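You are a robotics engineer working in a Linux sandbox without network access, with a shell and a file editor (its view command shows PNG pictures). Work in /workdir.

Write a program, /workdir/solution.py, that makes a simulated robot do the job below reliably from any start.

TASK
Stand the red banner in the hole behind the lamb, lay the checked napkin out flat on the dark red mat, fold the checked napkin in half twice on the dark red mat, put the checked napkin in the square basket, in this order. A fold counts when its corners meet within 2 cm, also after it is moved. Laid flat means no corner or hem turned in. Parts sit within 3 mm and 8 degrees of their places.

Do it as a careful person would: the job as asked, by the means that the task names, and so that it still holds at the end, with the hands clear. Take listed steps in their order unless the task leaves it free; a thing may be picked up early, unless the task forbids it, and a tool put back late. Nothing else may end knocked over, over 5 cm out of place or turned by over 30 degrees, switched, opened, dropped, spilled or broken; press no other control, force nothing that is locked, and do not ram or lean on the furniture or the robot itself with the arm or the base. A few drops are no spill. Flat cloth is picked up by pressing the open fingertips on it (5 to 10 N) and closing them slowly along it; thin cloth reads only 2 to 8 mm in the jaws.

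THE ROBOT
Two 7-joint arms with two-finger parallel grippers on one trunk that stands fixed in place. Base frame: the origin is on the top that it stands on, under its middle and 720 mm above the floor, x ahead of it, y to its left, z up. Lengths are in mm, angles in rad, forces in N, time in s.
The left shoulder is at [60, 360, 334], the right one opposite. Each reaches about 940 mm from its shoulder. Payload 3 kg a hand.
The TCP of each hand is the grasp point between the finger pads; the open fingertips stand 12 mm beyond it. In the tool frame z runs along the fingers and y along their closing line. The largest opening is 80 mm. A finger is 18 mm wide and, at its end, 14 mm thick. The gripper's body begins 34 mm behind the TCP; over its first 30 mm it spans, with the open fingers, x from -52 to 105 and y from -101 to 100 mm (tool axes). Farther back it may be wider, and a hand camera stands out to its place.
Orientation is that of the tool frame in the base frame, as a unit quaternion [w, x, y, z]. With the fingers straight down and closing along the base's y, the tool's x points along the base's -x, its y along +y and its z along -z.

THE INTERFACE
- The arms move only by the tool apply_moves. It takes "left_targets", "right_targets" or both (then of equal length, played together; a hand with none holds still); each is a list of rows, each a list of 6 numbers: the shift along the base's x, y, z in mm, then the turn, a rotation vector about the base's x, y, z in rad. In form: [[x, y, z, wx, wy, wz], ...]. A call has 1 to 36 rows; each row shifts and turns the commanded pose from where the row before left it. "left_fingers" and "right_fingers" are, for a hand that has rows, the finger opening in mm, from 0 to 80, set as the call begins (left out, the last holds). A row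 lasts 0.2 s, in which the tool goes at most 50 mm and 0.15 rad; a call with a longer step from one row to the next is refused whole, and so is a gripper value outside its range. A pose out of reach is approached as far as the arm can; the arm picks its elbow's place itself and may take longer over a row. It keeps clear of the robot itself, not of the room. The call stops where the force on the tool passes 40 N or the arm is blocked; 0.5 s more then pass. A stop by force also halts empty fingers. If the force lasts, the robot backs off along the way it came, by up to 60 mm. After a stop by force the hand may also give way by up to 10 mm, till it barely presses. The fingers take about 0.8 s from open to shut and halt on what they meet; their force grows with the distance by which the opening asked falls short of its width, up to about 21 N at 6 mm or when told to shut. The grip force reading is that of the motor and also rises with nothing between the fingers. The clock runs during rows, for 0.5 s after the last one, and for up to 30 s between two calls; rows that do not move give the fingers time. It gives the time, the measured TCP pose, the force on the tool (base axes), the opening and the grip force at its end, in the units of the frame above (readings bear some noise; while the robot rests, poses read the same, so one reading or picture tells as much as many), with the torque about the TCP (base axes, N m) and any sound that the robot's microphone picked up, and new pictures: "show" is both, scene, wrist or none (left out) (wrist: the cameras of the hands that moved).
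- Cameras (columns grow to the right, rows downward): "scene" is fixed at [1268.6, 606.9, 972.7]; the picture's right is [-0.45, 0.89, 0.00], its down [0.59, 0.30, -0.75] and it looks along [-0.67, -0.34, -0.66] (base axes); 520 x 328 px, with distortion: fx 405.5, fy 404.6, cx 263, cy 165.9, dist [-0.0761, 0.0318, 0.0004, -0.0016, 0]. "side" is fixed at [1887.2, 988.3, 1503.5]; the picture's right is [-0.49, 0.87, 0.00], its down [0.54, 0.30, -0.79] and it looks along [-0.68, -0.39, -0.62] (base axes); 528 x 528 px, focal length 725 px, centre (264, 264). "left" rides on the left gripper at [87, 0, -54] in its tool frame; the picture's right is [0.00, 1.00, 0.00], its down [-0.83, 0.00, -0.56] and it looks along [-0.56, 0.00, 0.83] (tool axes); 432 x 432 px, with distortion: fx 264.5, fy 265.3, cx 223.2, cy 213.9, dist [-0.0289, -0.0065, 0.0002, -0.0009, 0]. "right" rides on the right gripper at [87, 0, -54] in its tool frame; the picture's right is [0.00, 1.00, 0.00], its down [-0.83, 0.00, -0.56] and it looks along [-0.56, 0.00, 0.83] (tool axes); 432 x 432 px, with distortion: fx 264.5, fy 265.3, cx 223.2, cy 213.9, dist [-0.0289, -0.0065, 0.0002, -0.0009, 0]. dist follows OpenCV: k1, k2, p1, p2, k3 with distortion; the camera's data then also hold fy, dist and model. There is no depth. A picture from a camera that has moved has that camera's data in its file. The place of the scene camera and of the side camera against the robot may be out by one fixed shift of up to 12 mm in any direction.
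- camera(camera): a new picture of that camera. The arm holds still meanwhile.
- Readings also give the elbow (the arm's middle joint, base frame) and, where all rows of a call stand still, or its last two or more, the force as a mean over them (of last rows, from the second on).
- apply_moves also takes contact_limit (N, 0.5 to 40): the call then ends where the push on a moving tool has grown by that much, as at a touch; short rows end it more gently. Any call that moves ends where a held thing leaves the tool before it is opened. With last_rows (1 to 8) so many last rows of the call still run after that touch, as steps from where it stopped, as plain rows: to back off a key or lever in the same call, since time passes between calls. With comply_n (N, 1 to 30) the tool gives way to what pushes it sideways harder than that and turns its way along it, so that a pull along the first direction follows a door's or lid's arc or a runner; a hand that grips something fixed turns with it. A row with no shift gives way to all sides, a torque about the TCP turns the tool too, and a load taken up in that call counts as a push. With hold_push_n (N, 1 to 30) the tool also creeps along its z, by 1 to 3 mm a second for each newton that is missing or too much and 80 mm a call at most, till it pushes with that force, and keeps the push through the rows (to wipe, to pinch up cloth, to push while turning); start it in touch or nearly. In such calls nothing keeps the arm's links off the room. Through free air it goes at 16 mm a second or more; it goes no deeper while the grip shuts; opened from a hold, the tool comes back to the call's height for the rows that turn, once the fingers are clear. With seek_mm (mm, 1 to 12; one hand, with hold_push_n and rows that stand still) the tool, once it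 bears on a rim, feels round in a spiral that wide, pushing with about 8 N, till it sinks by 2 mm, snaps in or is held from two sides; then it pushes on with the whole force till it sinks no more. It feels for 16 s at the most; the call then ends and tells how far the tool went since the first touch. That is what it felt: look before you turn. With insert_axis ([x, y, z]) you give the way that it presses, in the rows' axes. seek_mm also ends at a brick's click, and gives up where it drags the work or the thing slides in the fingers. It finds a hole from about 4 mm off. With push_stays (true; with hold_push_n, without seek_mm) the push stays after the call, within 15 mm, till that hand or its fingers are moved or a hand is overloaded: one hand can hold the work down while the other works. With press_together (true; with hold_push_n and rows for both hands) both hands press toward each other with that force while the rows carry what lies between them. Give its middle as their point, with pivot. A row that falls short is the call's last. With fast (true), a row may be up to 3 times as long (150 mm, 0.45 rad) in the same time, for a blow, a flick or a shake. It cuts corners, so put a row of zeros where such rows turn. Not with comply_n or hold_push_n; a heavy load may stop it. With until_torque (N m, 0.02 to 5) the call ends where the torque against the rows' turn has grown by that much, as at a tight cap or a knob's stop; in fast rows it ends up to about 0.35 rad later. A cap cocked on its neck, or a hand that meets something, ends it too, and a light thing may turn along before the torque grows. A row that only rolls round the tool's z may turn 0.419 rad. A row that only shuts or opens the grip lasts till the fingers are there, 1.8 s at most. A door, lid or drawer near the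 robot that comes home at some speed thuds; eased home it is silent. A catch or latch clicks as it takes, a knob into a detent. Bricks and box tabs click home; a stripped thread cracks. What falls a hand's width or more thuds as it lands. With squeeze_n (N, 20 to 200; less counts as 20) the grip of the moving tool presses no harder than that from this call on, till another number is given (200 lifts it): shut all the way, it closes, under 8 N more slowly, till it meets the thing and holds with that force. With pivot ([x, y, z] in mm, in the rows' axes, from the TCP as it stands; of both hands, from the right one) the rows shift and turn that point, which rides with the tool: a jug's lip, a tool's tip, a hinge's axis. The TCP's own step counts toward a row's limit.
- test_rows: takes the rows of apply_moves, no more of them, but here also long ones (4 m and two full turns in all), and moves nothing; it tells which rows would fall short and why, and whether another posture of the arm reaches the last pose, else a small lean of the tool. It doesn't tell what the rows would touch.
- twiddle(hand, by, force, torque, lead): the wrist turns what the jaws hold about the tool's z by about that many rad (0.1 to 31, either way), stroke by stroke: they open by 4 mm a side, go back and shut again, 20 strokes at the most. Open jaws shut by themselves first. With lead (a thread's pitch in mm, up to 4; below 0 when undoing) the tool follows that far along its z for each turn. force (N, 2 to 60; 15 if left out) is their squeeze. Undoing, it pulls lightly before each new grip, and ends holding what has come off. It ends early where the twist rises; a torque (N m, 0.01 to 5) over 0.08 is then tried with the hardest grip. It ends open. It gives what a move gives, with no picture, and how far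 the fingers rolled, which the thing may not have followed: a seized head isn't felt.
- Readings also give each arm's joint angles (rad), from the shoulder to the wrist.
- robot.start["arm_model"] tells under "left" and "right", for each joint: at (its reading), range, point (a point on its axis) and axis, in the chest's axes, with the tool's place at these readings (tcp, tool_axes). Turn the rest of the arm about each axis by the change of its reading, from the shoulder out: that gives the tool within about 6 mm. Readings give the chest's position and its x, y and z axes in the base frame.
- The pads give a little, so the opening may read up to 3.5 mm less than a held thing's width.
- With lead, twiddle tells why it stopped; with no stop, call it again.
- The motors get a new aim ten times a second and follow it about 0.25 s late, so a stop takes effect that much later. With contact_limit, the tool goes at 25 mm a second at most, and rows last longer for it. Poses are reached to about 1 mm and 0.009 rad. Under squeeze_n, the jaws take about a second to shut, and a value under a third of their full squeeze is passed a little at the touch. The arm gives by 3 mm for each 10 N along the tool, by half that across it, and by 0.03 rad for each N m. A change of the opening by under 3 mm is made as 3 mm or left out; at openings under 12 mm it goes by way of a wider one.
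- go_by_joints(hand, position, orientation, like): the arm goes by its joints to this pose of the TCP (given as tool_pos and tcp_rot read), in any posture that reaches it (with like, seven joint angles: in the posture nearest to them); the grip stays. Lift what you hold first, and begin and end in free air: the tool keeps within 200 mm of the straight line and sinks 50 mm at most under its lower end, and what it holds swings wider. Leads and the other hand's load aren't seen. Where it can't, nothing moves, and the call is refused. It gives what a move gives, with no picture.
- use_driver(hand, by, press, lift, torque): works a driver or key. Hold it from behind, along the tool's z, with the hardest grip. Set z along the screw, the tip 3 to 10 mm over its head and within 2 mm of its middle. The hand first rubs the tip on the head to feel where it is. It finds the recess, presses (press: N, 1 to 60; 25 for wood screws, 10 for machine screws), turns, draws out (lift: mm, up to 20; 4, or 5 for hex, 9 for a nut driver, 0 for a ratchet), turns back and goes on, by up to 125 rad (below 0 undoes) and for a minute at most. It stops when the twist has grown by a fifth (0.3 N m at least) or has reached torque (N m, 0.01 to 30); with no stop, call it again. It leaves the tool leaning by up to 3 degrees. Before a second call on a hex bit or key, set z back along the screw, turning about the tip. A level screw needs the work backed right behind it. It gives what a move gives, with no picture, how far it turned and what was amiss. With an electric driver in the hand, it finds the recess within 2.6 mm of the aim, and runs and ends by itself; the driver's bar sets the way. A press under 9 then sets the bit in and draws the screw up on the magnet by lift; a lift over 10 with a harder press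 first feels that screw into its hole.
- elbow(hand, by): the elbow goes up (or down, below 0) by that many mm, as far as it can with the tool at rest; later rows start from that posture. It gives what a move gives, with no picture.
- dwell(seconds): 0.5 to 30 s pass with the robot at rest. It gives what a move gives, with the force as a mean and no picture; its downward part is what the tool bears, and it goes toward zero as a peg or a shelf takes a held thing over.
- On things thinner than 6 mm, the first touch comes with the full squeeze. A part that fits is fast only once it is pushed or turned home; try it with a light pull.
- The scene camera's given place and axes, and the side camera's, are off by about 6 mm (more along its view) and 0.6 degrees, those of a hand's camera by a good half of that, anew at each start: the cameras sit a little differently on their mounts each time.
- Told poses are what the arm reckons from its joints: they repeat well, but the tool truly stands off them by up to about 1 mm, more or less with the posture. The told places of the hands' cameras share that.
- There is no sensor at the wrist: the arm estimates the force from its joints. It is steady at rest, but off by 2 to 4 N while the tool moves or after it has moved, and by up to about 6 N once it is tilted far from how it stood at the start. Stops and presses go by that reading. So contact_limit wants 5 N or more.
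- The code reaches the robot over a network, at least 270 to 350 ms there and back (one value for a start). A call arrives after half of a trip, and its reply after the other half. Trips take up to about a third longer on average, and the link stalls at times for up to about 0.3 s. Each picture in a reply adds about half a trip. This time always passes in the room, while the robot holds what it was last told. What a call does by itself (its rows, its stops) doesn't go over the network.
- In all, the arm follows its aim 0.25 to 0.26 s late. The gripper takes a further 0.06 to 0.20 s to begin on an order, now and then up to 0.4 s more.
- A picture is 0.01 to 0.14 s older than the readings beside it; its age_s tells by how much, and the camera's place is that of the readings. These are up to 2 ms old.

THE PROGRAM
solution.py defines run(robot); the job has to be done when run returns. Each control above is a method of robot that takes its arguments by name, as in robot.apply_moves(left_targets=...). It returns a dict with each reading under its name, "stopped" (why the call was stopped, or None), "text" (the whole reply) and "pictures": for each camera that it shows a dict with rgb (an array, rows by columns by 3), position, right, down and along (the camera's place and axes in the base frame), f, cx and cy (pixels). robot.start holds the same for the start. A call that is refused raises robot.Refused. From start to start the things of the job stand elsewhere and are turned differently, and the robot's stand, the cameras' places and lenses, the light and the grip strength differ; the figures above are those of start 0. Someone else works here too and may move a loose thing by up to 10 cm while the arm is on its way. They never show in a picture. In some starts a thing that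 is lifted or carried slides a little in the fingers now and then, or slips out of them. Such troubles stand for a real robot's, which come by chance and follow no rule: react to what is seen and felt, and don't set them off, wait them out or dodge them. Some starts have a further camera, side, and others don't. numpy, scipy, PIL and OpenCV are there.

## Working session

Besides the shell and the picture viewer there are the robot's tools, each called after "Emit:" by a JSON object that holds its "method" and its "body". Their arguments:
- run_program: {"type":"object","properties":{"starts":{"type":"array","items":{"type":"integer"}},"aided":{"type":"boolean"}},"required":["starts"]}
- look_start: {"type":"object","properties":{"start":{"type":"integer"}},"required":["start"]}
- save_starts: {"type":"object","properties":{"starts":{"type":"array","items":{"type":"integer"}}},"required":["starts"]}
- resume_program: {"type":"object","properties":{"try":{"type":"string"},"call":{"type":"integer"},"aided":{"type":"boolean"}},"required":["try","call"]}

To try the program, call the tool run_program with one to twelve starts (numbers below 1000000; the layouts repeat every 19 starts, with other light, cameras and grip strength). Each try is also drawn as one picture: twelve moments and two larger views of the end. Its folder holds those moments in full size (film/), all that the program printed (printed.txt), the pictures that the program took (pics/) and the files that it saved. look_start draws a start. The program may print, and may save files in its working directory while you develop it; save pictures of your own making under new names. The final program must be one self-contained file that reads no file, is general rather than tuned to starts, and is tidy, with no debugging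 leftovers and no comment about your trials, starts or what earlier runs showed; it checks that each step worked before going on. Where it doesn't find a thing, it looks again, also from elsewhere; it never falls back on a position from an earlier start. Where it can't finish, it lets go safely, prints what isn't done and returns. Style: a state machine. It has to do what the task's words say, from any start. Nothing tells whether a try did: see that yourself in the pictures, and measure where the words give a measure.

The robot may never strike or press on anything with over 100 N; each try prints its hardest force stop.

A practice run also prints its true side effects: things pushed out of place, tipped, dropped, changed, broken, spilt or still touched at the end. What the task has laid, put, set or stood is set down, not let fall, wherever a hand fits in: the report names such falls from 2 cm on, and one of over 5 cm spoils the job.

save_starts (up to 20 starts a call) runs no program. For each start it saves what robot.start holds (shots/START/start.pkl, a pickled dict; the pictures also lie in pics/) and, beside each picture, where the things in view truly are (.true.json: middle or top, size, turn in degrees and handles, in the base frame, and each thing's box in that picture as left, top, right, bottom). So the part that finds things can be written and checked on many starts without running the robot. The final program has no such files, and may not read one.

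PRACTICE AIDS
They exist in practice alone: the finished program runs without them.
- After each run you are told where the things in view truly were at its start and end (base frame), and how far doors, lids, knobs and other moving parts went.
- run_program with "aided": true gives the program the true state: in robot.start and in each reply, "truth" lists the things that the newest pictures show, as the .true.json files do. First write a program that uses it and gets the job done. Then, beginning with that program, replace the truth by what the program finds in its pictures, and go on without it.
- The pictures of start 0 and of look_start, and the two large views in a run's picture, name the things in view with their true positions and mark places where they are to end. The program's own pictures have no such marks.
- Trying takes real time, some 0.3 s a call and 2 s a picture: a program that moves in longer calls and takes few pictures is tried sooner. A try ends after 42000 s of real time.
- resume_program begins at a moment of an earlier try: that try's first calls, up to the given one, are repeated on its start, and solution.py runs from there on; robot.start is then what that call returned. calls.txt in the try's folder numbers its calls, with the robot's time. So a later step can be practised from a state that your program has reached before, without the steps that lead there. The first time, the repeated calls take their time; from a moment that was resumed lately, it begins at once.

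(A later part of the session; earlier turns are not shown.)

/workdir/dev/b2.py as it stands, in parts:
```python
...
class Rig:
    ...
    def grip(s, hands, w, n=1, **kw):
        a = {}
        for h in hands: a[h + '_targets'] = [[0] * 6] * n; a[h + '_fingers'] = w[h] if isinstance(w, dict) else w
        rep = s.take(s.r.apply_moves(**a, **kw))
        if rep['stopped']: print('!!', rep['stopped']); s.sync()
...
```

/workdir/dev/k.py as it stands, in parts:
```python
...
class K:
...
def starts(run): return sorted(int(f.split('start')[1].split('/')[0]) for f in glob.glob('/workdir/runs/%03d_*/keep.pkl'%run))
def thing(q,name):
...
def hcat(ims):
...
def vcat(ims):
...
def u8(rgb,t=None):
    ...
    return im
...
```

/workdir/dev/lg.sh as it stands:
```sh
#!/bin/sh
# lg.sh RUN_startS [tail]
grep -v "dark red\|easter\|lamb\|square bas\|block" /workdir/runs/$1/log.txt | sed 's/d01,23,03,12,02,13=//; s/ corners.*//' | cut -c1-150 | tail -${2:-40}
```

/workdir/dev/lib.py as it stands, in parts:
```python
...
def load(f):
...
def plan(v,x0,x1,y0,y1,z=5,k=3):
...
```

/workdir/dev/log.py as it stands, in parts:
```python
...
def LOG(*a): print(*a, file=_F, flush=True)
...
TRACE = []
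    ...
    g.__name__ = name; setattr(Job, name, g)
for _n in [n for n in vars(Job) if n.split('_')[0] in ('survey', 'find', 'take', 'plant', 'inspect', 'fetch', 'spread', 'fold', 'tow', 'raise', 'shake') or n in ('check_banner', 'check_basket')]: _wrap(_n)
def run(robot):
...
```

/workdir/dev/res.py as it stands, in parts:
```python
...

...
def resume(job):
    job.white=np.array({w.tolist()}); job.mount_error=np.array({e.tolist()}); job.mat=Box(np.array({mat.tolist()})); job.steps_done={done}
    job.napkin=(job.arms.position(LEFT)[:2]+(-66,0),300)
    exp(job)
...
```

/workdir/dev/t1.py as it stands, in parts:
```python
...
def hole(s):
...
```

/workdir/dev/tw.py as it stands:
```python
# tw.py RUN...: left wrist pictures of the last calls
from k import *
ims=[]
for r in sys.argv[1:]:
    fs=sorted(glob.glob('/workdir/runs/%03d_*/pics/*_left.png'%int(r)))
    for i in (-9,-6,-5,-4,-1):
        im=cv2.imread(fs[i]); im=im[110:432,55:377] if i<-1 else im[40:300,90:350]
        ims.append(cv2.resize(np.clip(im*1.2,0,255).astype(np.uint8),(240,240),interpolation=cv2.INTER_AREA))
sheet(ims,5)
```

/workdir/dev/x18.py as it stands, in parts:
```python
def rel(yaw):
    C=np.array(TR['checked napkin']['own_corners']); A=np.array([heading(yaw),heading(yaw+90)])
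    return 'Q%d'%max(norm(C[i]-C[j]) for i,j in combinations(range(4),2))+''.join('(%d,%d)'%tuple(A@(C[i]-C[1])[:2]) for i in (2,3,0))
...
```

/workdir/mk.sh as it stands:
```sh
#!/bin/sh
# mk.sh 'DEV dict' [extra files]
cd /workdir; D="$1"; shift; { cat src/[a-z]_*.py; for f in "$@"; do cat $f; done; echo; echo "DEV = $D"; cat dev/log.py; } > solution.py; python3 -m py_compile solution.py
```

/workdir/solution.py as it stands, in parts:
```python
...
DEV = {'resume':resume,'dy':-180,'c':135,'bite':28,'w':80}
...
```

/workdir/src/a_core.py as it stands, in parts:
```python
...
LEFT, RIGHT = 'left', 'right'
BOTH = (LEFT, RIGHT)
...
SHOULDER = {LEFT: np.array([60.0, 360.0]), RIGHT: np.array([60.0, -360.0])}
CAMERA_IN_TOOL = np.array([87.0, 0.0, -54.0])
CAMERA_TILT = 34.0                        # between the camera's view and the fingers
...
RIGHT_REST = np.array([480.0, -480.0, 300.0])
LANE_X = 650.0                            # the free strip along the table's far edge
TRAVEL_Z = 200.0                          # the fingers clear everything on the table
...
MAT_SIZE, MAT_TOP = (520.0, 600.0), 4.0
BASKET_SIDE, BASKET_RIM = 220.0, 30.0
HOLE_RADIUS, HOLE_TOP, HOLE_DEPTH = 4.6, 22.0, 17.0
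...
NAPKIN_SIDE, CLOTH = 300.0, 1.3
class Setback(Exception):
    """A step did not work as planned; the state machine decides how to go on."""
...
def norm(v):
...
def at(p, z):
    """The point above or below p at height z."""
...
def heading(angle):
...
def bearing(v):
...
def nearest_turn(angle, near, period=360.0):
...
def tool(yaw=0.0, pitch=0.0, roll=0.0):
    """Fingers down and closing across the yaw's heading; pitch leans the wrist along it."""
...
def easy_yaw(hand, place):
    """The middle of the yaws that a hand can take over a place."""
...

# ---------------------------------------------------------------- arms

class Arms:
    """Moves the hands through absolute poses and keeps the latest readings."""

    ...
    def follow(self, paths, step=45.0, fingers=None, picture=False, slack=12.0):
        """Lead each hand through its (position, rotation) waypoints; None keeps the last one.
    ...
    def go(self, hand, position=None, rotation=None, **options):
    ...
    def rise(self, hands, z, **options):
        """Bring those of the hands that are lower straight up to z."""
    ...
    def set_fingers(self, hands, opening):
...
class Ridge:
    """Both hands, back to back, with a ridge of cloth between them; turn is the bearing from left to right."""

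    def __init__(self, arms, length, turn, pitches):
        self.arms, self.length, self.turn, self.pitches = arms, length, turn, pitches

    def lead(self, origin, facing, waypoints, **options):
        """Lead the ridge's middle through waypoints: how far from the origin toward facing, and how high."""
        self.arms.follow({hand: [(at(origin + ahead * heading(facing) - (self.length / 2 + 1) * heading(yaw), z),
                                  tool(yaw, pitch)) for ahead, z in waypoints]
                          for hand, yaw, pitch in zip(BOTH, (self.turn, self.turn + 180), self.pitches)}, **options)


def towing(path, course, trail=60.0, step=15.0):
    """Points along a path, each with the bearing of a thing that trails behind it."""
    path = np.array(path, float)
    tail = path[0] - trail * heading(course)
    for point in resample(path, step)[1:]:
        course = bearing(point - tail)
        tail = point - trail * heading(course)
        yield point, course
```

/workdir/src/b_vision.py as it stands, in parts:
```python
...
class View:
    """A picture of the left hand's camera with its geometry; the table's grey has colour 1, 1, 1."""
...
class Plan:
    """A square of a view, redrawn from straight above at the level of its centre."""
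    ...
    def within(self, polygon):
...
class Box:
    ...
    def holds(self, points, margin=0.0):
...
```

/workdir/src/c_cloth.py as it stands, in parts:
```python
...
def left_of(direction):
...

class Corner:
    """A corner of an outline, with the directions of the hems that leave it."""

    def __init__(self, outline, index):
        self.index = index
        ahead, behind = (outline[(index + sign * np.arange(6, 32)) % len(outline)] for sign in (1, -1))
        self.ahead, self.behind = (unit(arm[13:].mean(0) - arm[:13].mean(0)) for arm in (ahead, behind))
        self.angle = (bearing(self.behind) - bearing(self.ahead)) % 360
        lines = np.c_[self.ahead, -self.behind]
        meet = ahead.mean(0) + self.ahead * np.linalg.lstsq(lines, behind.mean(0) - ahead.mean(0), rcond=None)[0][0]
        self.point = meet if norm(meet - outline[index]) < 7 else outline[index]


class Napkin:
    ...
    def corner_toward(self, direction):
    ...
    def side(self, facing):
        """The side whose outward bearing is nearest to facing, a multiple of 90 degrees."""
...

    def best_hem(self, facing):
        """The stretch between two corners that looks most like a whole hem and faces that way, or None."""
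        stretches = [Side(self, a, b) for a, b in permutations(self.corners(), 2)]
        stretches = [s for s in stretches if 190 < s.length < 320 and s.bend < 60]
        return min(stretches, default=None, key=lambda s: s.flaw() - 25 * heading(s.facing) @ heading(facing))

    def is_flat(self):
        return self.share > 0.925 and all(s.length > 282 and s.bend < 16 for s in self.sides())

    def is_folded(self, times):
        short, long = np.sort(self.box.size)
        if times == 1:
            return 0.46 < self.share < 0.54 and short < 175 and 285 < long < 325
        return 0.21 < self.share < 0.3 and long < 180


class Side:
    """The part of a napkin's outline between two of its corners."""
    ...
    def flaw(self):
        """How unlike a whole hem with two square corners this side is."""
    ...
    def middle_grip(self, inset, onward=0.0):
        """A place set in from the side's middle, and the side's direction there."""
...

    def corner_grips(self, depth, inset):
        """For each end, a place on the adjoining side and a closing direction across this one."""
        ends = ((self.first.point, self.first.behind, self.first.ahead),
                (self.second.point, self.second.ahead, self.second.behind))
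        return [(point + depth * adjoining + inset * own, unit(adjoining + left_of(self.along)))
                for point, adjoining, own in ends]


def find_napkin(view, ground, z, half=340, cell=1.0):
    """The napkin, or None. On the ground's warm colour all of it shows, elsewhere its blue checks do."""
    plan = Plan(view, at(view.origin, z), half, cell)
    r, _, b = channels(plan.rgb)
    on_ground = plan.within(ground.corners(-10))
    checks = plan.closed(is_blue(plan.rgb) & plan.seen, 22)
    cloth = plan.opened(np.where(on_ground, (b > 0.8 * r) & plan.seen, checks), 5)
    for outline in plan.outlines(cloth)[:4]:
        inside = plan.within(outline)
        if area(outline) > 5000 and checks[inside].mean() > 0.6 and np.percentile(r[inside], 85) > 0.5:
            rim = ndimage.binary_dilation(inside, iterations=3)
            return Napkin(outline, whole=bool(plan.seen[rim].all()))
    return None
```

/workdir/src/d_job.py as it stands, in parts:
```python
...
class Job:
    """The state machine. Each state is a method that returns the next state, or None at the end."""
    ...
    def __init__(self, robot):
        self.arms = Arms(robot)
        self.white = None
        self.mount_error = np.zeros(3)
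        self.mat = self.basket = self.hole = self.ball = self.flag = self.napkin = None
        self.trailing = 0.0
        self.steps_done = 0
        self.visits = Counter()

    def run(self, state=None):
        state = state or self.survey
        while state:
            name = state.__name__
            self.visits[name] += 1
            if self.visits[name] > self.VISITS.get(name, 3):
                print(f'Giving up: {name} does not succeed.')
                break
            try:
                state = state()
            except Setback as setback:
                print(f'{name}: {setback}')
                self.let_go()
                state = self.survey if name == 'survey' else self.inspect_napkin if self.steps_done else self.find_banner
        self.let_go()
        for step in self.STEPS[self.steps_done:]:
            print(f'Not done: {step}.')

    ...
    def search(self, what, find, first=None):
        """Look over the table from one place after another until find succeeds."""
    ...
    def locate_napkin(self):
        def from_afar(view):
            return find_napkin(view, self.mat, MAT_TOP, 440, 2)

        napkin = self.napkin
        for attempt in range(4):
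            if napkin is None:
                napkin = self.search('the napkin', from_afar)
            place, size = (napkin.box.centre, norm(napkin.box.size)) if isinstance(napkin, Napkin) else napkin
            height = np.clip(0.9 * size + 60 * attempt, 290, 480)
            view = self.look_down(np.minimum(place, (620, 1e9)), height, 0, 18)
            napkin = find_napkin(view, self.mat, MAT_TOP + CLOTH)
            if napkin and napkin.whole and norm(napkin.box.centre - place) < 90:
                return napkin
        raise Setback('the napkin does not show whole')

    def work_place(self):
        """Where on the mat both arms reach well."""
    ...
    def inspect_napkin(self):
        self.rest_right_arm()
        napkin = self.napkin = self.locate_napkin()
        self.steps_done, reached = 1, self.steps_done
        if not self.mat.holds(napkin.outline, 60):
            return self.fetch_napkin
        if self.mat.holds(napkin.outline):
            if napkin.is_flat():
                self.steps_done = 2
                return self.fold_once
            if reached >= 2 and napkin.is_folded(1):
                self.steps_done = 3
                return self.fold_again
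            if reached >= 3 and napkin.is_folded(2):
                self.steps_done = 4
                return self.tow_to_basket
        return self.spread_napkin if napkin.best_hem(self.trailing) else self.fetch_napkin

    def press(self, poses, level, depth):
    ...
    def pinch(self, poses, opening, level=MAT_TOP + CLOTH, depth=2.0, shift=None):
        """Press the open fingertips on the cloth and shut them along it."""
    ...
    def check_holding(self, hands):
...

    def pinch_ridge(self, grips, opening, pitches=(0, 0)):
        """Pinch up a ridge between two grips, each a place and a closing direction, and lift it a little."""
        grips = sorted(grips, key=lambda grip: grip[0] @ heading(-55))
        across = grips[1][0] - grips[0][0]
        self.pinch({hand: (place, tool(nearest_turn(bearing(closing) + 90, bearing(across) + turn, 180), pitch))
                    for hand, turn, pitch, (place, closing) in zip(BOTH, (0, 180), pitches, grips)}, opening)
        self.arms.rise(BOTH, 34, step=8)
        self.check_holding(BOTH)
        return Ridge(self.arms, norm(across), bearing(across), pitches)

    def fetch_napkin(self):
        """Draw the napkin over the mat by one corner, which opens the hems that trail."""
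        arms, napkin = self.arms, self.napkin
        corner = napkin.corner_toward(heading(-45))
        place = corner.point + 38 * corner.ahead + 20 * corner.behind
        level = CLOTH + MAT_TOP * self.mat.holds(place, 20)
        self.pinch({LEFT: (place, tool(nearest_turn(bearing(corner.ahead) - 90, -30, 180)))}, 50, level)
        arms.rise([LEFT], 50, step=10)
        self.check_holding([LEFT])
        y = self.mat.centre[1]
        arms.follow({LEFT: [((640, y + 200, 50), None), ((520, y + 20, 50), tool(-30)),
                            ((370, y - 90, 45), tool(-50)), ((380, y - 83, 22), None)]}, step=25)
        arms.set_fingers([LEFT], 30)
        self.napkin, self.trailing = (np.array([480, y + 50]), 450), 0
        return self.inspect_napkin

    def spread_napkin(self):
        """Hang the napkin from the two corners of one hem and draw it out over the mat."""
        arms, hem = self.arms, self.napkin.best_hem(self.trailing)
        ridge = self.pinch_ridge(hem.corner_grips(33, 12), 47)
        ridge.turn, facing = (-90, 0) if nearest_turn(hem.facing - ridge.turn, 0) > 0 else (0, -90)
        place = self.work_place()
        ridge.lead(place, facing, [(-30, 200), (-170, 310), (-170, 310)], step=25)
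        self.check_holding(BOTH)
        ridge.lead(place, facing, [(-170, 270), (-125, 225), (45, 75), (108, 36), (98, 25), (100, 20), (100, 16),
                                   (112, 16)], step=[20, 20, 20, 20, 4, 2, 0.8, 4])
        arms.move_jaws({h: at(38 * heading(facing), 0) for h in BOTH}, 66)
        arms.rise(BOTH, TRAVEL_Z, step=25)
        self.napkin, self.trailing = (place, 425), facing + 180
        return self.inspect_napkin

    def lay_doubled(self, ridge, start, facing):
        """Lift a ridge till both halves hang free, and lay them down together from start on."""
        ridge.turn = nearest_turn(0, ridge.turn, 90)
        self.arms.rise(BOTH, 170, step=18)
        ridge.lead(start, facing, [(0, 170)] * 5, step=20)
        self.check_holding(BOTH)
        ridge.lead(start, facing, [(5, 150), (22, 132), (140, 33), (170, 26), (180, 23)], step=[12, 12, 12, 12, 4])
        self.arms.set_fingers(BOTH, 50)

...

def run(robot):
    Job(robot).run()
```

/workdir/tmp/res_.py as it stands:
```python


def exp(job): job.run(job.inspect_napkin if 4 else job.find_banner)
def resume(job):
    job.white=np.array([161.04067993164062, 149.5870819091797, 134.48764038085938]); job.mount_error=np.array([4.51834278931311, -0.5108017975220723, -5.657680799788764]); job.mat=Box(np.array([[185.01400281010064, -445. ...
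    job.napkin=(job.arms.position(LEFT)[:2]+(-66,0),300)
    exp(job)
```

Emit:
{"method": "resume_program", "body": {"try": "041_start114", "call": 92, "aided": true}}

```text
start 114: the program ran to its end; ended at 347 s after 17 calls; force stops 0; side effects: none; picture: runs/072_start114/film.png
truly, at the start (base frame, mm): plaster lamb middle [226.0, 230.0, 40.0], turned 152.0 degrees; easter banner middle [435.0, 214.0, 73.0], turned -84.0 degrees; checked napkin middle [599.0, 322.0, 11.0], its own corners [[504.0, 440.0, 1.0], [507.0, 224.0, 1.0], [690.0, 192.0, 1.0], [683.0, 427.0, 1.0]], 48% lying open; dark red mat top [447.0, -151.0, 4.0], turned -90.0 degrees; square basket top [361.0, 413.0, 5.0], turned -90.0 degrees; banner block middle [432.0, 241.0, 12.0], turned -84.0 degrees; square basket middle [361.0, 413.0, 15.0], turned -90.0 degrees; white egg middle [546.0, 742.0, 71.0], turned 0.0 degrees; dark red mat middle [447.0, -151.0, 2.0], turned -90.0 degrees; dye bowl middle [290.0, 750.0, 80.0], turned 0.0 degrees; white egg middle [494.0, 794.0, 71.0], turned 0.0 degrees; boiled egg tray middle [520.0, 820.0, 50.0], turned 90.0 degrees
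truly, at the end (base frame, mm): plaster lamb middle [226.0, 231.0, 40.0], turned 152.0 degrees; easter banner middle [287.0, 194.0, 71.0], turned -37.0 degrees; checked napkin middle [360.0, 410.0, 16.0], its own corners [[464.0, 448.0, 6.0], [436.0, 463.0, 9.0], [434.0, 468.0, 7.0], [440.0, 457.0, 6.0]], 23% lying open; dark red mat top [447.0, -151.0, 4.0], turned -90.0 degrees; square basket top [361.0, 413.0, 5.0], turned -90.0 degrees; square basket middle [361.0, 413.0, 15.0], turned -90.0 degrees; banner block middle [433.0, 241.0, 12.0], turned -85.0 degrees; small t-shirt middle [369.0, -584.0, 52.0], its own corners (two of the hem, then the upper outer ends) [[479.0, -559.0, 55.0], [476.0, -634.0, 49.0], [397.0, -651.0, 51.0], [400.0, -521.0, 52.0]], the middle of its top edge [480.0, -582.0, 51.0], 29% lying open; folded t-shirt middle [376.0, -582.0, 31.0], turned -89.0 degrees; folded t-shirt middle [387.0, -589.0, 10.0], turned -91.0 degrees; dye bowl middle [290.0, 750.0, 80.0], turned 0.0 degrees; dark red mat middle [447.0, -151.0, 2.0], turned -90.0 degrees; white egg middle [546.0, 742.0, 71.0], turned 0.0 degrees
start Q9(2,-8)(0,-2)(-2,0) w79.8 | pinch Q17(0,-5)(0,0)(-12,6) w3.4 | lane Q20(0,-5)(0,0)(-10,12) w3.4 | e Q26(-1,-2)(0,7)(-6,23) w3.4 | e Q35(0,-4)(-2,9)(-13,25) w3.4 | e Q37(0,-5)(-1,7)(-19,26) w3.4 | , in check_basket
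    view = self.look_down(self.basket.centre, 300, 0, 18)
  File "solution.py", line 735, in look_down
    return self.look_from(at(place, height), yaw, pitch)
           ~~~~~~~~~~~~~~^^^^^^^^^^^^^^^^^^^^^^^^^^^^^^^
  File "solution.py", line 731, in look_from
    self.arms.travel(LEFT, camera - rotation @ CAMERA_IN_TOOL, rotation, fingers=80, picture=True)
    ~~~~~~~~~~~~~~~~^^^^^^^^^^^^^^^^^^^^^^^^^^^^^^^^^^^^^^^^^^^^^^^^^^^^^^^^^^^^^^^^^^^^^^^^^^^^^^
  File "solution.py", line 197, in travel
    self.follow({hand: [(here, None), *midway, (there, rotation), (position, None), (None, None)]}, **options)
    ~~~~~~~~~~~^^^^^^^^^^^^^^^^^^^^^^^^^^^^^^^^^^^^^^^^^^^^^^^^^^^^^^^^^^^^^^^^^^^^^^^^^^^^^^^^^^^^^^^^^^^^^^^
  File "solution.py", line 177, in follow
    raise Setback(f'the {hand} hand fell short of its aim')
<run_path>.Setback: the left hand fell short of its aim

[0.26/9] [0.23/36] t=346 real 248
```

```bash
cd /workdir; python3 dev/res.py 38 114 4 "'dy':-180,'c':135,'bite':28,'w':80" dev/x18.py
```

```text
(no output)
```

Emit:
{"method": "resume_program", "body": {"try": "041_start114", "call": 92, "aided": true}}

```text
start 114: the program ran to its end; ended at 333 s after 15 calls; force stops 0; side effects: none; picture: runs/073_start114/film.png
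truly, at the start (base frame, mm): plaster lamb middle [226.0, 230.0, 40.0], turned 152.0 degrees; easter banner middle [435.0, 214.0, 73.0], turned -84.0 degrees; checked napkin middle [599.0, 322.0, 11.0], its own corners [[504.0, 440.0, 1.0], [507.0, 224.0, 1.0], [690.0, 192.0, 1.0], [683.0, 427.0, 1.0]], 48% lying open; dark red mat top [447.0, -151.0, 4.0], turned -90.0 degrees; square basket top [361.0, 413.0, 5.0], turned -90.0 degrees; banner block middle [432.0, 241.0, 12.0], turned -84.0 degrees; square basket middle [361.0, 413.0, 15.0], turned -90.0 degrees; white egg middle [546.0, 742.0, 71.0], turned 0.0 degrees; dark red mat middle [447.0, -151.0, 2.0], turned -90.0 degrees; dye bowl middle [290.0, 750.0, 80.0], turned 0.0 degrees; white egg middle [494.0, 794.0, 71.0], turned 0.0 degrees; boiled egg tray middle [520.0, 820.0, 50.0], turned 90.0 degrees
truly, at the end (base frame, mm): plaster lamb middle [226.0, 231.0, 40.0], turned 152.0 degrees; easter banner middle [287.0, 194.0, 71.0], turned -37.0 degrees; checked napkin middle [371.0, 410.0, 17.0], its own corners [[283.0, 362.0, 6.0], [288.0, 354.0, 25.0], [289.0, 357.0, 11.0], [293.0, 361.0, 6.0]], 23% lying open; dark red mat top [447.0, -151.0, 4.0], turned -90.0 degrees; square basket top [361.0, 413.0, 5.0], turned -90.0 degrees; square basket middle [361.0, 413.0, 15.0], turned -90.0 degrees; banner block middle [433.0, 241.0, 12.0], turned -85.0 degrees; small t-shirt middle [369.0, -584.0, 52.0], its own corners (two of the hem, then the upper outer ends) [[479.0, -559.0, 55.0], [476.0, -634.0, 49.0], [397.0, -651.0, 51.0], [400.0, -521.0, 52.0]], the middle of its top edge [480.0, -582.0, 51.0], 29% lying open; folded t-shirt middle [376.0, -582.0, 31.0], turned -89.0 degrees; folded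 t-shirt middle [387.0, -589.0, 10.0], turned -91.0 degrees; dye bowl middle [290.0, 750.0, 80.0], turned 0.0 degrees; dark red mat middle [447.0, -151.0, 2.0], turned -90.0 degrees; white egg middle [546.0, 742.0, 71.0], turned 0.0 degrees
start Q9(0,8)(0,2)(2,0) w79.8 | pinch Q35(0,-3)(-1,-2)(1,-4) w4.2 | lane Q37(2,-4)(0,-3)(1,-5) w3.9 | e Q37(0,-4)(-2,-4)(-1,-4) w3.6 | e Q36(0,-6)(-2,-6)(-1,-8) w3.6 | e Q37(0,-6)(-1,-5)(-1,-7) w3.6 | , in check_basket
    view = self.look_down(self.basket.centre, 300, 0, 18)
  File "solution.py", line 735, in look_down
    return self.look_from(at(place, height), yaw, pitch)
           ~~~~~~~~~~~~~~^^^^^^^^^^^^^^^^^^^^^^^^^^^^^^^
  File "solution.py", line 731, in look_from
    self.arms.travel(LEFT, camera - rotation @ CAMERA_IN_TOOL, rotation, fingers=80, picture=True)
    ~~~~~~~~~~~~~~~~^^^^^^^^^^^^^^^^^^^^^^^^^^^^^^^^^^^^^^^^^^^^^^^^^^^^^^^^^^^^^^^^^^^^^^^^^^^^^^
  File "solution.py", line 197, in travel
    self.follow({hand: [(here, None), *midway, (there, rotation), (position, None), (None, None)]}, **options)
    ~~~~~~~~~~~^^^^^^^^^^^^^^^^^^^^^^^^^^^^^^^^^^^^^^^^^^^^^^^^^^^^^^^^^^^^^^^^^^^^^^^^^^^^^^^^^^^^^^^^^^^^^^^
  File "solution.py", line 177, in follow
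    raise Setback(f'the {hand} hand fell short of its aim')
<run_path>.Setback: the left hand fell short of its aim

[0.26/9] [0.23/21] t=333 real 188
```

```bash
cd /workdir/dev; python3 tw.py 72 73
```

```text
(no output)
```

View /workdir/tmp/m.png

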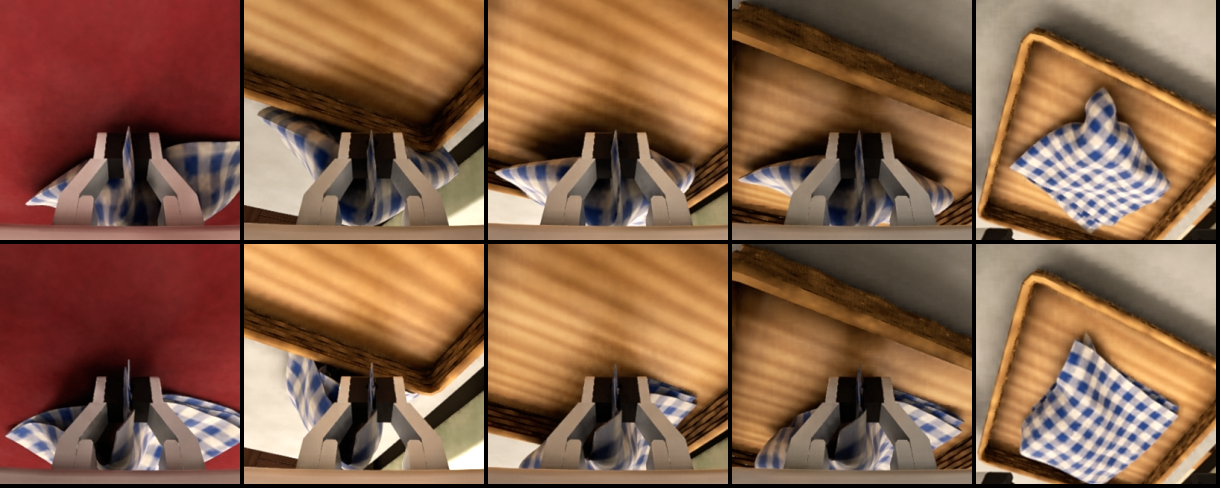

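```bash
cd /workdir; dev/lg.sh 070_start5001 900 | sed -n '/== spread_napkin after call 77/,$p' | sed 's/F\[[^]]*\] //g; s/\.[0-9]\([],]\)/\1/g' | grep -B2 "reach" | cut -c1-130; cd dev; cat > hf.py <<'E'
from k import *
for run in sys.argv[1:]:
  for s in starts(int(run)):
    k=K(int(run),s); out=[]
    for i,(n,st,q) in enumerate(k.keep):
        if st!='inspect_napkin': continue
        N=find_napkin(View(q,k.white,k.err),k.mat,5.3)
        if N is None or not N.whole or not k.mat.holds(N.outline,60): continue
        h=N.best_hem(0)
        if h: 
            g=sorted(h.corner_grips(33,12),key=lambda g:g[0]@heading(-55))
            out.append('%.2f flaw%d len%d f%d r%d,%d'%(N.share,h.flaw(),h.length,h.facing,norm(g[0][0]-SHOULDER[LEFT]),norm(g[1][0]-SHOULDER[RIGHT])))
        break
    print(s,*out,end=' | ')
E
python3 hf.py 38 45 70
```

```text
  #83 t253 l [460, 10, 18] w2.5 | r [450, -173, 18] w5.9 
  #84 t254 l [460, 10, 34] w2.2 | r [449, -173, 33] w2.0 
  #85 t260 l [378, -18, 188] w2.5 | r [542, -42, 176] w2.0  right hand out of reach, approached as far as the arm
--
  #97 t298 l [377, -8, 18] w2.2 | r [568, -51, 17] w3.1 
  #98 t300 l [376, -8, 34] w2.2 | r [567, -52, 33] w3.1 
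  #99 t302 l [371, -14, 115] w2.2 | r [565, -34, 128] w3.1  left hand out of reach, approached as far as the arm 
114 0.70 flaw11 len298 f8 r558,520 | 115 0.75 flaw9 len299 f7 r561,519 | 116 0.70 flaw14 len297 f6 r571,520 | 117 0.73 flaw14 len296 f5 r581,513 | 118 0.74 flaw7 len301 f6 r567,514 | 120 0.73 flaw10 len298 f6 r482,598 | 119 0.69 flaw9 len299 f9 r555,518 | 121 0.74 flaw8 len299 f6 r563,518 | 122 0.72 flaw9 len298 f6 r565,516 | 123 0.75 flaw9 len302 f4 r495,593 | 124 0.74 flaw16 len295 f6 r571,516 | 125 0.69 flaw10 len298 f8 r548,503 | 5001 0.76 flaw8 len302 f4 r583,509 | 5002 0.68 flaw6 len301 f8 r554,517 | 5003 0.73 flaw9 len300 f5 r488,595 | 5004 0.73 flaw10 len302 f5 r569,513 | 5005 0.71 flaw13 len297 f7 r567,521 | 5006 0.75 flaw10 len298 f5 r493,594 | 5007 0.71 flaw14 len297 f5 r579,516 | 5008 0.70 flaw8 len302 f6 r564,514 | 
```

```bash
cd /workdir; cp -r src tmp/src_070; python3 - <<'E'
import re
def sub(f,a,b):
    s=open(f).read(); assert s.count(a)==1,(f,a,s.count(a)); open(f,'w').write(s.replace(a,b))
A,C,D='src/a_core.py','src/c_cloth.py','src/d_job.py'
sub(A,"LANE_X = 650.0 ","LANE_X = 635.0 ")
sub(A,"BASKET_SIDE, BASKET_RIM = 220.0, 30.0","BASKET_SIDE, BASKET_RIM, BASKET_FLOOR = 220.0, 30.0, 5.0")
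sub(A,'''

# ---------------------------------------------------------------- arms
''','''

def reach(hand, place):
    return norm(place[:2] - SHOULDER[hand])


def can_press(hand, place):
    """Close to its shoulder an arm does not press steadily."""
    return 440 < reach(hand, place) < MAX_REACH


# ---------------------------------------------------------------- arms
''')
sub(A,"CAMERA_IN_TOOL =","MAX_REACH = 780.0                         # from under the shoulder, with the fingers down\nCAMERA_IN_TOOL =")
sub(C,"        lines = np.c_","        self.inward = heading(bearing(self.ahead) + self.angle / 2)\n        lines = np.c_")
s=open(C).read(); i=s.index('    def best_hem'); j=s.index('    def is_flat')
s=s[:i]+'''    def best_hem(self, facing):
        """The stretch within reach that looks most like a whole hem and faces that way, or None."""
        sides = [Side(self, a, b) for a, b in permutations(self.corners(), 2)]
        hems = [s for s in sides if 200 < s.length < 320 and s.flaw() < 250 * self.share
                and all(can_press(hand, place) for hand, (place, _) in deal(s.corner_grips()).items())]
        return min(hems, default=None, key=lambda s: s.flaw() - 25 * heading(s.facing) @ heading(facing))

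    def diagonal(self):
        """Grips for two corners that lie so far apart that they are opposite ones, or None."""
        first, second = (self.corner_toward(sign * self.box.axes[np.argmax(self.box.size)]) for sign in (1, -1))
        grips = [(c.point + 32 * c.inward, left_of(c.inward)) for c in (first, second)]
        in_reach = all(can_press(hand, place) for hand, (place, _) in deal(grips).items())
        return grips if in_reach and norm(first.point - second.point) > 365 else None

'''+s[j:]
s=s.replace("def corner_grips(self, depth, inset):","def corner_grips(self, depth=33.0, inset=12.0):")
s=s.replace('''class Corner:''','''def deal(grips):
    """Which hand takes which of two grips, each a place and a closing direction."""
    return dict(zip(BOTH, sorted(grips, key=lambda grip: grip[0] @ heading(-55))))


class Corner:''')
s=s.replace("def find_napkin(view, ground, z,","def find_napkin(view, grounds, z,").replace("On the ground's warm colour","On the grounds' warm colours").replace("on_ground = plan.within(ground.corners(-10))","on_ground = np.any([plan.within(ground.corners(-10)) for ground in grounds if ground], 0)")
open(C,'w').write(s)
sub(D,"find_napkin(view, self.mat, MAT_TOP, 440, 2)","find_napkin(view, [self.mat], MAT_TOP, 440, 2)")
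sub(D,"find_napkin(view, self.mat, MAT_TOP + CLOTH)","find_napkin(view, [self.mat, self.basket], MAT_TOP + CLOTH)")
sub(D,'''            return self.fetch_napkin
        if self.mat''','''            return self.shake_out_napkin if self.visits['fetch_napkin'] > 1 or self.basket else self.fetch_napkin
        if self.mat''')
sub(D,'''        return self.spread_napkin if napkin.best_hem(self.trailing) else self.fetch_napkin
''','''        if napkin.best_hem(self.trailing) and self.history[-6:].count('spread_napkin') < 3:
            return self.spread_napkin
        if napkin.diagonal() and self.history[-2:].count('open_napkin') == 0:
            return self.open_napkin
        return self.shake_out_napkin
''')
sub(D,"        self.visits = Counter()\n","        self.visits = Counter()\n        self.history = []\n")
sub(D,"            self.visits[name] += 1\n","            self.visits[name] += 1\n            self.history.append(name)\n")
s=open(D).read(); i=s.index('    def pinch_ridge'); j=s.index('    def fetch_napkin')
s=s[:i]+'''    def pinch_ridge(self, grips, opening):
        """Pinch up a ridge between two grips and lift it a little; over a short ridge the wrists lean apart."""
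        grips = deal(grips)
        across = grips[RIGHT][0] - grips[LEFT][0]
        pitch = np.interp(norm(across), (135, 250), (-16, 0))
        self.pinch({hand: (place, tool(nearest_turn(bearing(closing) + 90, bearing(across) + turn, 180), pitch))
                    for turn, (hand, (place, closing)) in zip((0, 180), grips.items())}, opening)
        self.arms.rise(BOTH, 34, step=8)
        self.check_holding(BOTH)
        return Ridge(self.arms, norm(across), bearing(across), pitch)

    def ground(self, place):
        """The height of what the napkin lies on at a place."""
        return BASKET_FLOOR if self.basket and self.basket.holds(place) else MAT_TOP * self.mat.holds(place, 20)

    def gather(self, corner, bite, yaw):
        """Shut the left hand's fingers on a corner from both sides, which takes all its layers."""
        place = corner.point + bite * corner.inward
        self.pinch({LEFT: (place, tool(yaw))}, 80, self.ground(place), depth=1 if can_press(LEFT, place) else -1.5)

'''+s[j:]
s=s.replace("level = CLOTH + MAT_TOP * self.mat.holds(place, 20)","level = self.ground(place) + CLOTH")
i=s.index('    def spread_napkin')
s=s[:i]+'''    def fingers_fit(self, corner):
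        """Whether the open left hand can stand over a corner, clear of the basket's rim and the banner."""
        place = corner.point + 30 * corner.inward
        tips = [place + a * corner.inward + b * left_of(corner.inward) for a in (-12, 12) for b in (-54, 0, 54)]
        on_rim = self.basket and any(self.basket.holds(t, 6) for t in tips) and not self.basket.holds(tips, -10)
        return not on_rim and 300 < reach(LEFT, place) < MAX_REACH and norm(place - self.hole[:2]) > 150

    def shake_out_napkin(self):
        """Let the napkin hang from one corner and lay it out lengthwise, which shows the opposite corner."""
        arms, napkin = self.arms, self.napkin
        corners = list(filter(self.fingers_fit, napkin.corners()))
        corners = corners or list(filter(self.fingers_fit, map(napkin.corner_toward, heading(np.arange(8) * 45).T)))
        if not corners:
            raise Setback('no corner of the napkin can be reached')
        corner = min(corners, key=lambda c: c.inward @ heading(self.trailing) - 2 * can_press(LEFT, c.point))
        self.trailing += 100
        place = corner.point + 34 * corner.inward
        yaw = nearest_turn(bearing(corner.inward), easy_yaw(LEFT, place), 180)
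        if can_press(LEFT, place):
            self.pinch({LEFT: (place, tool(yaw))}, 40, self.ground(place) + CLOTH)
        else:
            self.gather(corner, 28, yaw)
        arms.rise([LEFT], 50, step=10)
        self.check_holding([LEFT])
        x, y = self.work_place() - (0, 50)
        arms.follow({LEFT: [(at(place, 440), None), ((x + 180, y, 440), tool(0)), (None, None), (None, None)]}, step=25)
        self.check_holding([LEFT])
        arms.follow({LEFT: [((x + ahead, y, z), None) for ahead, z in ((170, 380), (-150, 60), (-200, 24))]}, step=20)
        arms.set_fingers([LEFT], 50)
        self.napkin, self.trailing = (np.array([x - 20, y]), 450), 0
        return self.inspect_napkin

    def open_napkin(self):
        """Hang the napkin from two opposite corners and lay it down as a triangle, which shows two hems."""
        ridge = self.pinch_ridge(self.napkin.diagonal(), 44)
        place = self.work_place()
        ridge.turn = 0
        self.lay_doubled(ridge, place + (0, 110), -90, 212)
        self.napkin, self.trailing = (place, 470), 90
        return self.inspect_napkin

'''+s[i:]
s=s.replace("hem.corner_grips(33, 12)","hem.corner_grips()")
i=s.index('    def lay_doubled'); j=s.index('def run(robot)')
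s=s[:i]+'''    def lay_doubled(self, ridge, start, facing, drop=150.0):
        """Lift a ridge till both halves hang free, and lay them down together from start on."""
        ridge.turn = nearest_turn(0, ridge.turn, 90)
        self.arms.rise(BOTH, drop + 20, step=18)
        ridge.lead(start, facing, [(0, drop + 20)] * 5, step=20)
        self.check_holding(BOTH)
        ridge.lead(start, facing, [(5, drop), (22, drop - 18), (drop - 10, 33), (drop + 20, 26), (drop + 30, 23)],
                   step=[12, 12, 12, 12, 4])
        self.arms.set_fingers(BOTH, 50)
        self.arms.rise(BOTH, TRAVEL_Z, step=25)

    def fold_once(self):
        """Lift the napkin by the middles of two opposite hems and lay it down doubled."""
        ridge = self.pinch_ridge([self.napkin.side(facing).middle_grip(12) for facing in (0, 180)], 43)
        place = self.work_place()
        self.lay_doubled(ridge, place + (0, 100), -90)
        self.napkin, self.trailing = (place, 410), 90
        return self.inspect_napkin

    def fold_again(self):
        """Lift the strip by the middles of its long sides and lay it down doubled."""
        ridge = self.pinch_ridge([self.napkin.side(90).middle_grip(9), self.napkin.side(270).middle_grip(14, 4)], 46)
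        place = self.work_place()
        self.lay_doubled(ridge, place - (70, 0), 0)
        self.napkin, self.trailing = (place + (35, 0), 220), 135
        return self.inspect_napkin

    def tow_to_basket(self):
        """Take the four corners together, tow the napkin round the banner's block and draw it in over the rim."""
        arms = self.arms
        basket = self.basket = self.search('the basket', find_basket)
        corner = self.napkin.corner_toward(heading(self.napkin.box.yaw + 135))
        self.gather(corner, PAR('bite',24), bearing(corner.inward))
        arms.rise([LEFT], 26, step=4)
        self.check_holding([LEFT])
        start, entry = arms.aim[LEFT][0][:2], basket.yaw + 28

        def before(distance):
            return basket.centre + distance * heading(entry)

        gate = before(200)
        lane = [start, start + (-10, 30), start + (10, 60), start + (70, 70), (LANE_X - 40, start[1] + 80),
                (LANE_X, start[1] + 140), (LANE_X, gate[1] - 60), (LANE_X - 20, gate[1]), gate + (30, 8), gate]
        arms.follow({LEFT: [(at(p, 26), tool(course - 180)) for p, course in towing(lane, bearing(-corner.inward))]},
                    step=16)
        self.check_holding([LEFT])
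        descent = (165, 70, 0), (90, 70, 0), (40, 62, 5), (-10, 52, 12), (-50, 42, 18), (-72, PAR('zend',32), 20)
        arms.follow({LEFT: [(at(before(distance), z), tool(entry, pitch)) for distance, z, pitch in descent]}, step=10)
        arms.set_fingers([LEFT], PAR('open',44))
        arms.go(LEFT, at(before(-40), 100), step=15)
        return self.check_basket

    def check_basket(self):
        self.basket = self.search('the basket', find_basket, first=self.basket.centre)
        self.napkin = (self.basket.centre, BASKET_SIDE)
        napkin = self.napkin = self.locate_napkin()
        if not (self.basket.holds(napkin.outline, -4) and napkin.is_folded(2)):
            raise Setback('the napkin does not lie folded in the basket')
        self.steps_done = 5
        return None


'''+s[j:]
open(D,'w').write(s)
s=open(A).read()
s=s.replace("length, turn, pitches):\n        self.arms, self.length, self.turn, self.pitches = arms, length, turn, pitches","length, turn, pitch):\n        self.arms, self.length, self.turn, self.pitch = arms, length, turn, pitch")
s=s.replace("tool(yaw, pitch)) for ahead, z in waypoints]\n                          for hand, yaw, pitch in zip(BOTH, (self.turn, self.turn + 180), self.pitches)}","tool(yaw, self.pitch)) for ahead, z in waypoints]\n                          for hand, yaw in zip(BOTH, (self.turn, self.turn + 180))}").replace("trail=60.0","trail=80.0")
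open(A,'w').write(s)
# dev helpers
sub('dev/log.py',"'raise', 'shake')","'raise', 'shake', 'open', 'pat')")
sub('dev/log.py',"def run(robot):",'''CYCLE = [0]
def PAR(name, default):
    V = DEV.get('V', [{}]); return V[CYCLE[0] % len(V)].get(name, DEV.get(name, default))
if 'V' in DEV:
    class _Many(dict):
        def get(self, k, d=None): return 90 if k == 'inspect_napkin' else 5 + 4 * len(DEV['V'])
    Job.VISITS = _Many(); _check = Job.check_basket
    def check_basket(self):
        try: _check(self)
        except Setback as e: TRACE.append('NOTOK')
        LOG('   cycle', CYCLE[0]); CYCLE[0] += 1
        return self.inspect_napkin if CYCLE[0] < len(DEV['V']) else None
    Job.check_basket = check_basket
def run(robot):''')
sub('dev/res.py',"job.steps_done={done}","job.steps_done={done}; job.hole=np.array({pickle.load(open('/workdir/runs/%03d_start%d/state.pkl'%(run,start),'rb'))['hole'].tolist()})")
E
sed -i 's/,k\.mat,5\.3)/,[k.mat],5.3)/' dev/*.py; grep -n "find_napkin" dev/hv.py dev/st.py | cut -c1-160; python3 dev/res.py 38 114 4 "'V':[{},{'bite':20}]"
```

```text
dev/st.py:16:                v=View(q,k.white,k.err); t=thing(q,'checked napkin'); N=find_napkin(v,k.mat,5); c=N.box.centre if N else v.origin
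```

Emit:
{"method": "resume_program", "body": {"try": "041_start114", "call": 92, "aided": true}}

```text
start 114: the program ran to its end; ended at 698 s after 213 calls; force stops 0; side effects: none; picture: runs/074_start114/film.png
truly, at the start (base frame, mm): plaster lamb middle [226.0, 230.0, 40.0], turned 152.0 degrees; easter banner middle [435.0, 214.0, 73.0], turned -84.0 degrees; checked napkin middle [599.0, 322.0, 11.0], its own corners [[504.0, 440.0, 1.0], [507.0, 224.0, 1.0], [690.0, 192.0, 1.0], [683.0, 427.0, 1.0]], 48% lying open; dark red mat top [447.0, -151.0, 4.0], turned -90.0 degrees; square basket top [361.0, 413.0, 5.0], turned -90.0 degrees; banner block middle [432.0, 241.0, 12.0], turned -84.0 degrees; square basket middle [361.0, 413.0, 15.0], turned -90.0 degrees; white egg middle [546.0, 742.0, 71.0], turned 0.0 degrees; dark red mat middle [447.0, -151.0, 2.0], turned -90.0 degrees; dye bowl middle [290.0, 750.0, 80.0], turned 0.0 degrees; white egg middle [494.0, 794.0, 71.0], turned 0.0 degrees; boiled egg tray middle [520.0, 820.0, 50.0], turned 90.0 degrees
truly, at the end (base frame, mm): plaster lamb middle [226.0, 231.0, 40.0], turned 152.0 degrees; easter banner middle [287.0, 194.0, 71.0], turned -37.0 degrees; checked napkin middle [520.0, -89.0, 22.0], its own corners [[510.0, -38.0, 29.0], [553.0, -184.0, 27.0], [530.0, -178.0, 11.0], [439.0, -24.0, 8.0]], 21% lying open; dark red mat top [447.0, -151.0, 4.0], turned -90.0 degrees; square basket top [361.0, 413.0, 5.0], turned -90.0 degrees; small t-shirt middle [369.0, -584.0, 52.0], its own corners (two of the hem, then the upper outer ends) [[479.0, -559.0, 55.0], [476.0, -634.0, 49.0], [397.0, -651.0, 51.0], [400.0, -521.0, 52.0]], the middle of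 its top edge [480.0, -582.0, 51.0], 29% lying open; folded t-shirt middle [376.0, -582.0, 31.0], turned -89.0 degrees; folded t-shirt middle [387.0, -589.0, 10.0], turned -91.0 degrees; dark red mat middle [447.0, -151.0, 2.0], turned -90.0 degrees

inspect_napkin: the left hand fell short of its aim
inspect_napkin: the left hand fell short of its aim
inspect_napkin: the left hand fell short of its aim
inspect_napkin: the left hand fell short of its aim
inspect_napkin: the left hand fell short of its aim
inspect_napkin: the left hand fell short of its aim
inspect_napkin: the left hand fell short of its aim
inspect_napkin: the left hand fell short of its aim
inspect_napkin: the left hand fell short of its aim
inspect_napkin: the left hand fell short of its aim
inspect_napkin: the left hand fell short of its aim
inspect_napkin: the left hand fell short of its aim
inspect_napkin: the left hand fell short of its aim
inspect_napkin: the left hand fell short of its aim
inspect_napkin: the left hand fell short of its aim
inspect_napkin: the left hand fell short of its aim
inspect_napkin: the left hand fell short of its aim
inspect_napkin: the left hand fell short of its aim
inspect_napkin: the left hand fell short of its aim
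inspect_napkin: the left hand fell short of its aim
inspect_napkin: the left hand fell short of its aim
inspect_napkin: the left hand fell short of its aim
inspect_napkin: the left hand fell short of its aim
inspect_napkin: the left hand fell short of its aim
inspect_napkin: the left hand fell short of its aim
inspect_napkin: the left hand fell short of its aim
inspect_napkin: the left hand fell short of its aim
inspect_napkin: the left hand fell short of its aim
inspect_napkin: the left hand fell short of its aim
inspect_napkin: the left hand fell short of its aim
inspect_napkin: the left hand fell short of its aim
Giving up: inspect_napkin does not succeed.
Not done: lay the napkin out flat on the mat.
Not done: fold the napkin in half.
Not done: fold the napkin in half again.
Not done: put the napkin in the basket.
[0.26/9] tow_ [0.25/18] [0.25/18] shak [0.23/20,22] shak [0.21] [0.21] [0.21] [0.21] [0.21] [0.21] [0.21] [0.21] [0.21] [0.21] [0.21] [0.21] [0.21] [0.21] [0.21] [0.21] [0.21] [0.21] [0.21] [0.21] [0.21] [0.21] [0.21] [0.21] [0.21] [0.21] [0.21] [0.21] [0.21] [0.21] [0.21] [0.21] [0.21] [0.21] [0.21] [0.21] [0.21] [0.21] [0.21] [0.21] [0.21] [0.21] [0.21] [0.21] [0.21] [0.21] [0.21] [0.21] [0.21] [0.21] [0.21] [0.21] [0.21] [0.21] [0.21] [0.21] [0.21] [0.21] [0.21] [0.21] [0.21] [0.21] [0.21] [0.21] [0.21] [0.21] [0.21] [0.21] [0.21] [0.21] [0.21] [0.21] [0.21] [0.21] [0.21] [0.21] [0.21] [0.21] [0.21] [0.21] [0.21] [0.21] [0.21] [0.21] [0.21] [0.21] [0.21] t=698 real 683
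```

```bash
cd /workdir; dev/lg.sh 074_start114 9000 | sed 's/F\[[^]]*\] //g; s/\.[0-9]\([],]\)/\1/g; s/^ *//; s/ t[0-9]* l//' | sed -n '/== check_basket/,$p' | head -62 | cut -c1-100 | tr '\n' ' '; cat > dev/iv.py <<'E'
# iv.py RUN[:starts] [scale]: plan views of every inspection that differs from the one before
from k import *
a=sys.argv[1].split(':'); run=int(a[0]); rows=[]; S=int((sys.argv+[0,0])[2] or 170)
for s in (map(int,a[1].split(',')) if len(a)>1 else starts(run)):
    k=K(run,s); ims=[]; L=open('/workdir/runs/%03d_start%d/log.txt'%(run,s)).read().split('\n')
    acts=[(int(l.split()[-1]),l.split()[1]) for l in L if l.startswith('==') and 'inspect' not in l and 'check_b' not in l]; shots={}
    for n,st,q in k.keep:
        if st in ('inspect_napkin','check_basket'): shots[([(0,'')]+[x for x in acts if x[0]<n])[-1]]=(n,q)
    for (c,name),(n,q) in shots.items():
        v=View(q,k.white,k.err); t=thing(q,'checked napkin'); N=find_napkin(v,[k.mat],5.3); c=N.box.centre if N else v.origin
        half=230 if N is None or N.box.size.max()>220 else 130
        P=Plan(v,at(c,5),half,1); im=u8(P.rgb)
        im=cv2.resize(np.ascontiguousarray(im.transpose(1,0,2)),(S,S),interpolation=cv2.INTER_AREA)
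        if t:
            for i,p in enumerate(t['own_corners']): cv2.circle(im,tuple(((np.array(p[:2])-P.low)*S/2/half)[::-1].astype(int).tolist()),2,(0,255,0),-1)
        cv2.putText(im,'%s %d'%(name[:6],n),(3,12),0,0.4,(0,255,255),1); ims.append(im)
    for i in range(0,len(ims),10): rows.append(hcat(ims[i:i+10]))
cv2.imwrite('/workdir/tmp/m.png',vcat(rows))
E
cd dev; python3 iv.py 74 250
```

```text
== check_basket after call 14 #15 [402, 411, 426] w80.1  nap Q17 c1=283,368,34 top38 rel2,3,0 (2,-3,-3) (5,0,-17) (0,3,-12) #16 [425, 413, 211] w80.1  seen share 0.237 box [154. 155.] sides [(153, 10, 89), (147, 3, 109), (148, 12, 88), (142, 11, 66)] cycle 0 == inspect_napkin after call 16 #17 [438, 414, 211] w80.1  seen share 0.236 box [154. 154.] sides [(153, 9, 86), (147, 2, 108), (148, 13, 88), (144, 11, 63)] == shake_out_napkin after call 17 #18 [401, 347, 199] w80.1  #19 [402, 347, 54] w80.1  #20 [401, 346, 54] w80.1  #21 [403, 347, 18] w80.1  #22 [403, 347, 19] w3.4  #23 [403, 347, 50] w3.4  #24 [633, -68, 441] w3.1  #25 [643, -88, 439] w3.1  #26 [265, -88, 25] w3.1  #27 [265, -88, 25] w50.2  == inspect_napkin after call 27 #28 [511, -88, 327] w80.1  nap H c0=339,-117,9 c1=290,-169,11 top48 3-0 (-36,-45,16) 2-1 (-8,-20,0) #29 [385, -88, 212] w80.1  seen share 0.227 box [157. 162.] sides [(146, 5, 82), (156, 15, 99), (84, 8, 107), (153, 24, 166)] == shake_out_napkin after call 29 #30 [343, -75, 199] w40.0  #31 [343, -75, 54] w40.0  #32 [343, -75, 54] w40.0  #33 [342, -78, 19] w40.0  #34 [343, -78, 19] w4.2  #35 [342, -77, 50] w2.1  #36 [518, -87, 439] w2.1  left hand out of reach, approached as far as the arm can: row 31 (row 31:  #37 [519, -87, 439] w2.1  left hand out of reach, approached as far as the arm can: row 1 (row 1: jo #38 [519, -86, 439] w49.4 | r [481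, -480, 299] w50.2  == inspect_napkin after call 38 #39 [519, -84, 436] w79.6  left hand out of reach, approached as far as the arm can: row 2 (row 2: j nap H c0=510,-38,29 c1=553,-184,27 top70 3-0 (-71,14,-21) 2-1 (-23,6,-16) seen share 0.227 box [157. 162.] sides [(146, 5, 82), (156, 15, 99), (84, 8, 107), (153, 24, 166)] #40 [518, -86, 437] w49.4 | r [481, -480, 299] w50.2  == inspect_napkin after call 40 #41 [518, -85, 436] w79.6  left hand out of reach, approached as far as the arm can: row 2 (row 2: j seen share 0.227 box [157. 162.] sides [(146, 5, 82), (156, 15, 99), (84, 8, 107), (153, 24, 166)] #42 [518, -85, 436] w49.4 | r [481, -480, 299] w50.2  == inspect_napkin after call 42 #43 [518, -85, 435] w79.6  left hand out of reach, approached as far as the arm can: row 2 (row 2: j seen share 0.227 box [157. 162.] sides [(146, 5, 82), (156, 15, 99), (84, 8, 107), (153, 24, 166)] #44 [518, -85, 435] w49.4 | r [481, -480, 299] w50.2  == inspect_napkin after call 44 #45 [517, -84, 434] w79.6  left hand out of reach, approached as far as the arm can: row 2 (row 2: j seen share 0.227 box [157. 162.] sides [(146, 5, 82), (156, 15, 99), (84, 8, 107), (153, 24, 166)] #46 [517, -84, 434] w49.4 | r [481, -480, 299] w50.2  == inspect_napkin after call 46 #47 [516, -85, 433] w79.6  left hand out of reach, approached as far as the arm can: row 2 (row 2: j seen share 0.227 box [157. 162.] sides [(146, 5, 82), (156, 15, 99), (84, 8, 107), (153, 24, 166)] #48 [516, -85, 433] w49.4 | r [481, -480, 299] w50.2  == inspect_napkin after call 48 #49 [514, -84, 432] w79.6  left hand out of reach, approached as far as the arm can: row 2 (row 2: j seen share 0.227 box [157. 162.] sides [(146, 5, 82), (156, 15, 99), (84, 8, 107), (153, 24, 166)] #50 [514, -84, 432] w49.4 | r [481, -480, 299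] w50.2  == inspect_napkin after call 50 #51 [513, -85, 430] w79.6  left hand out of reach, approached as far as the arm can: row 2 (row 2: j 
```

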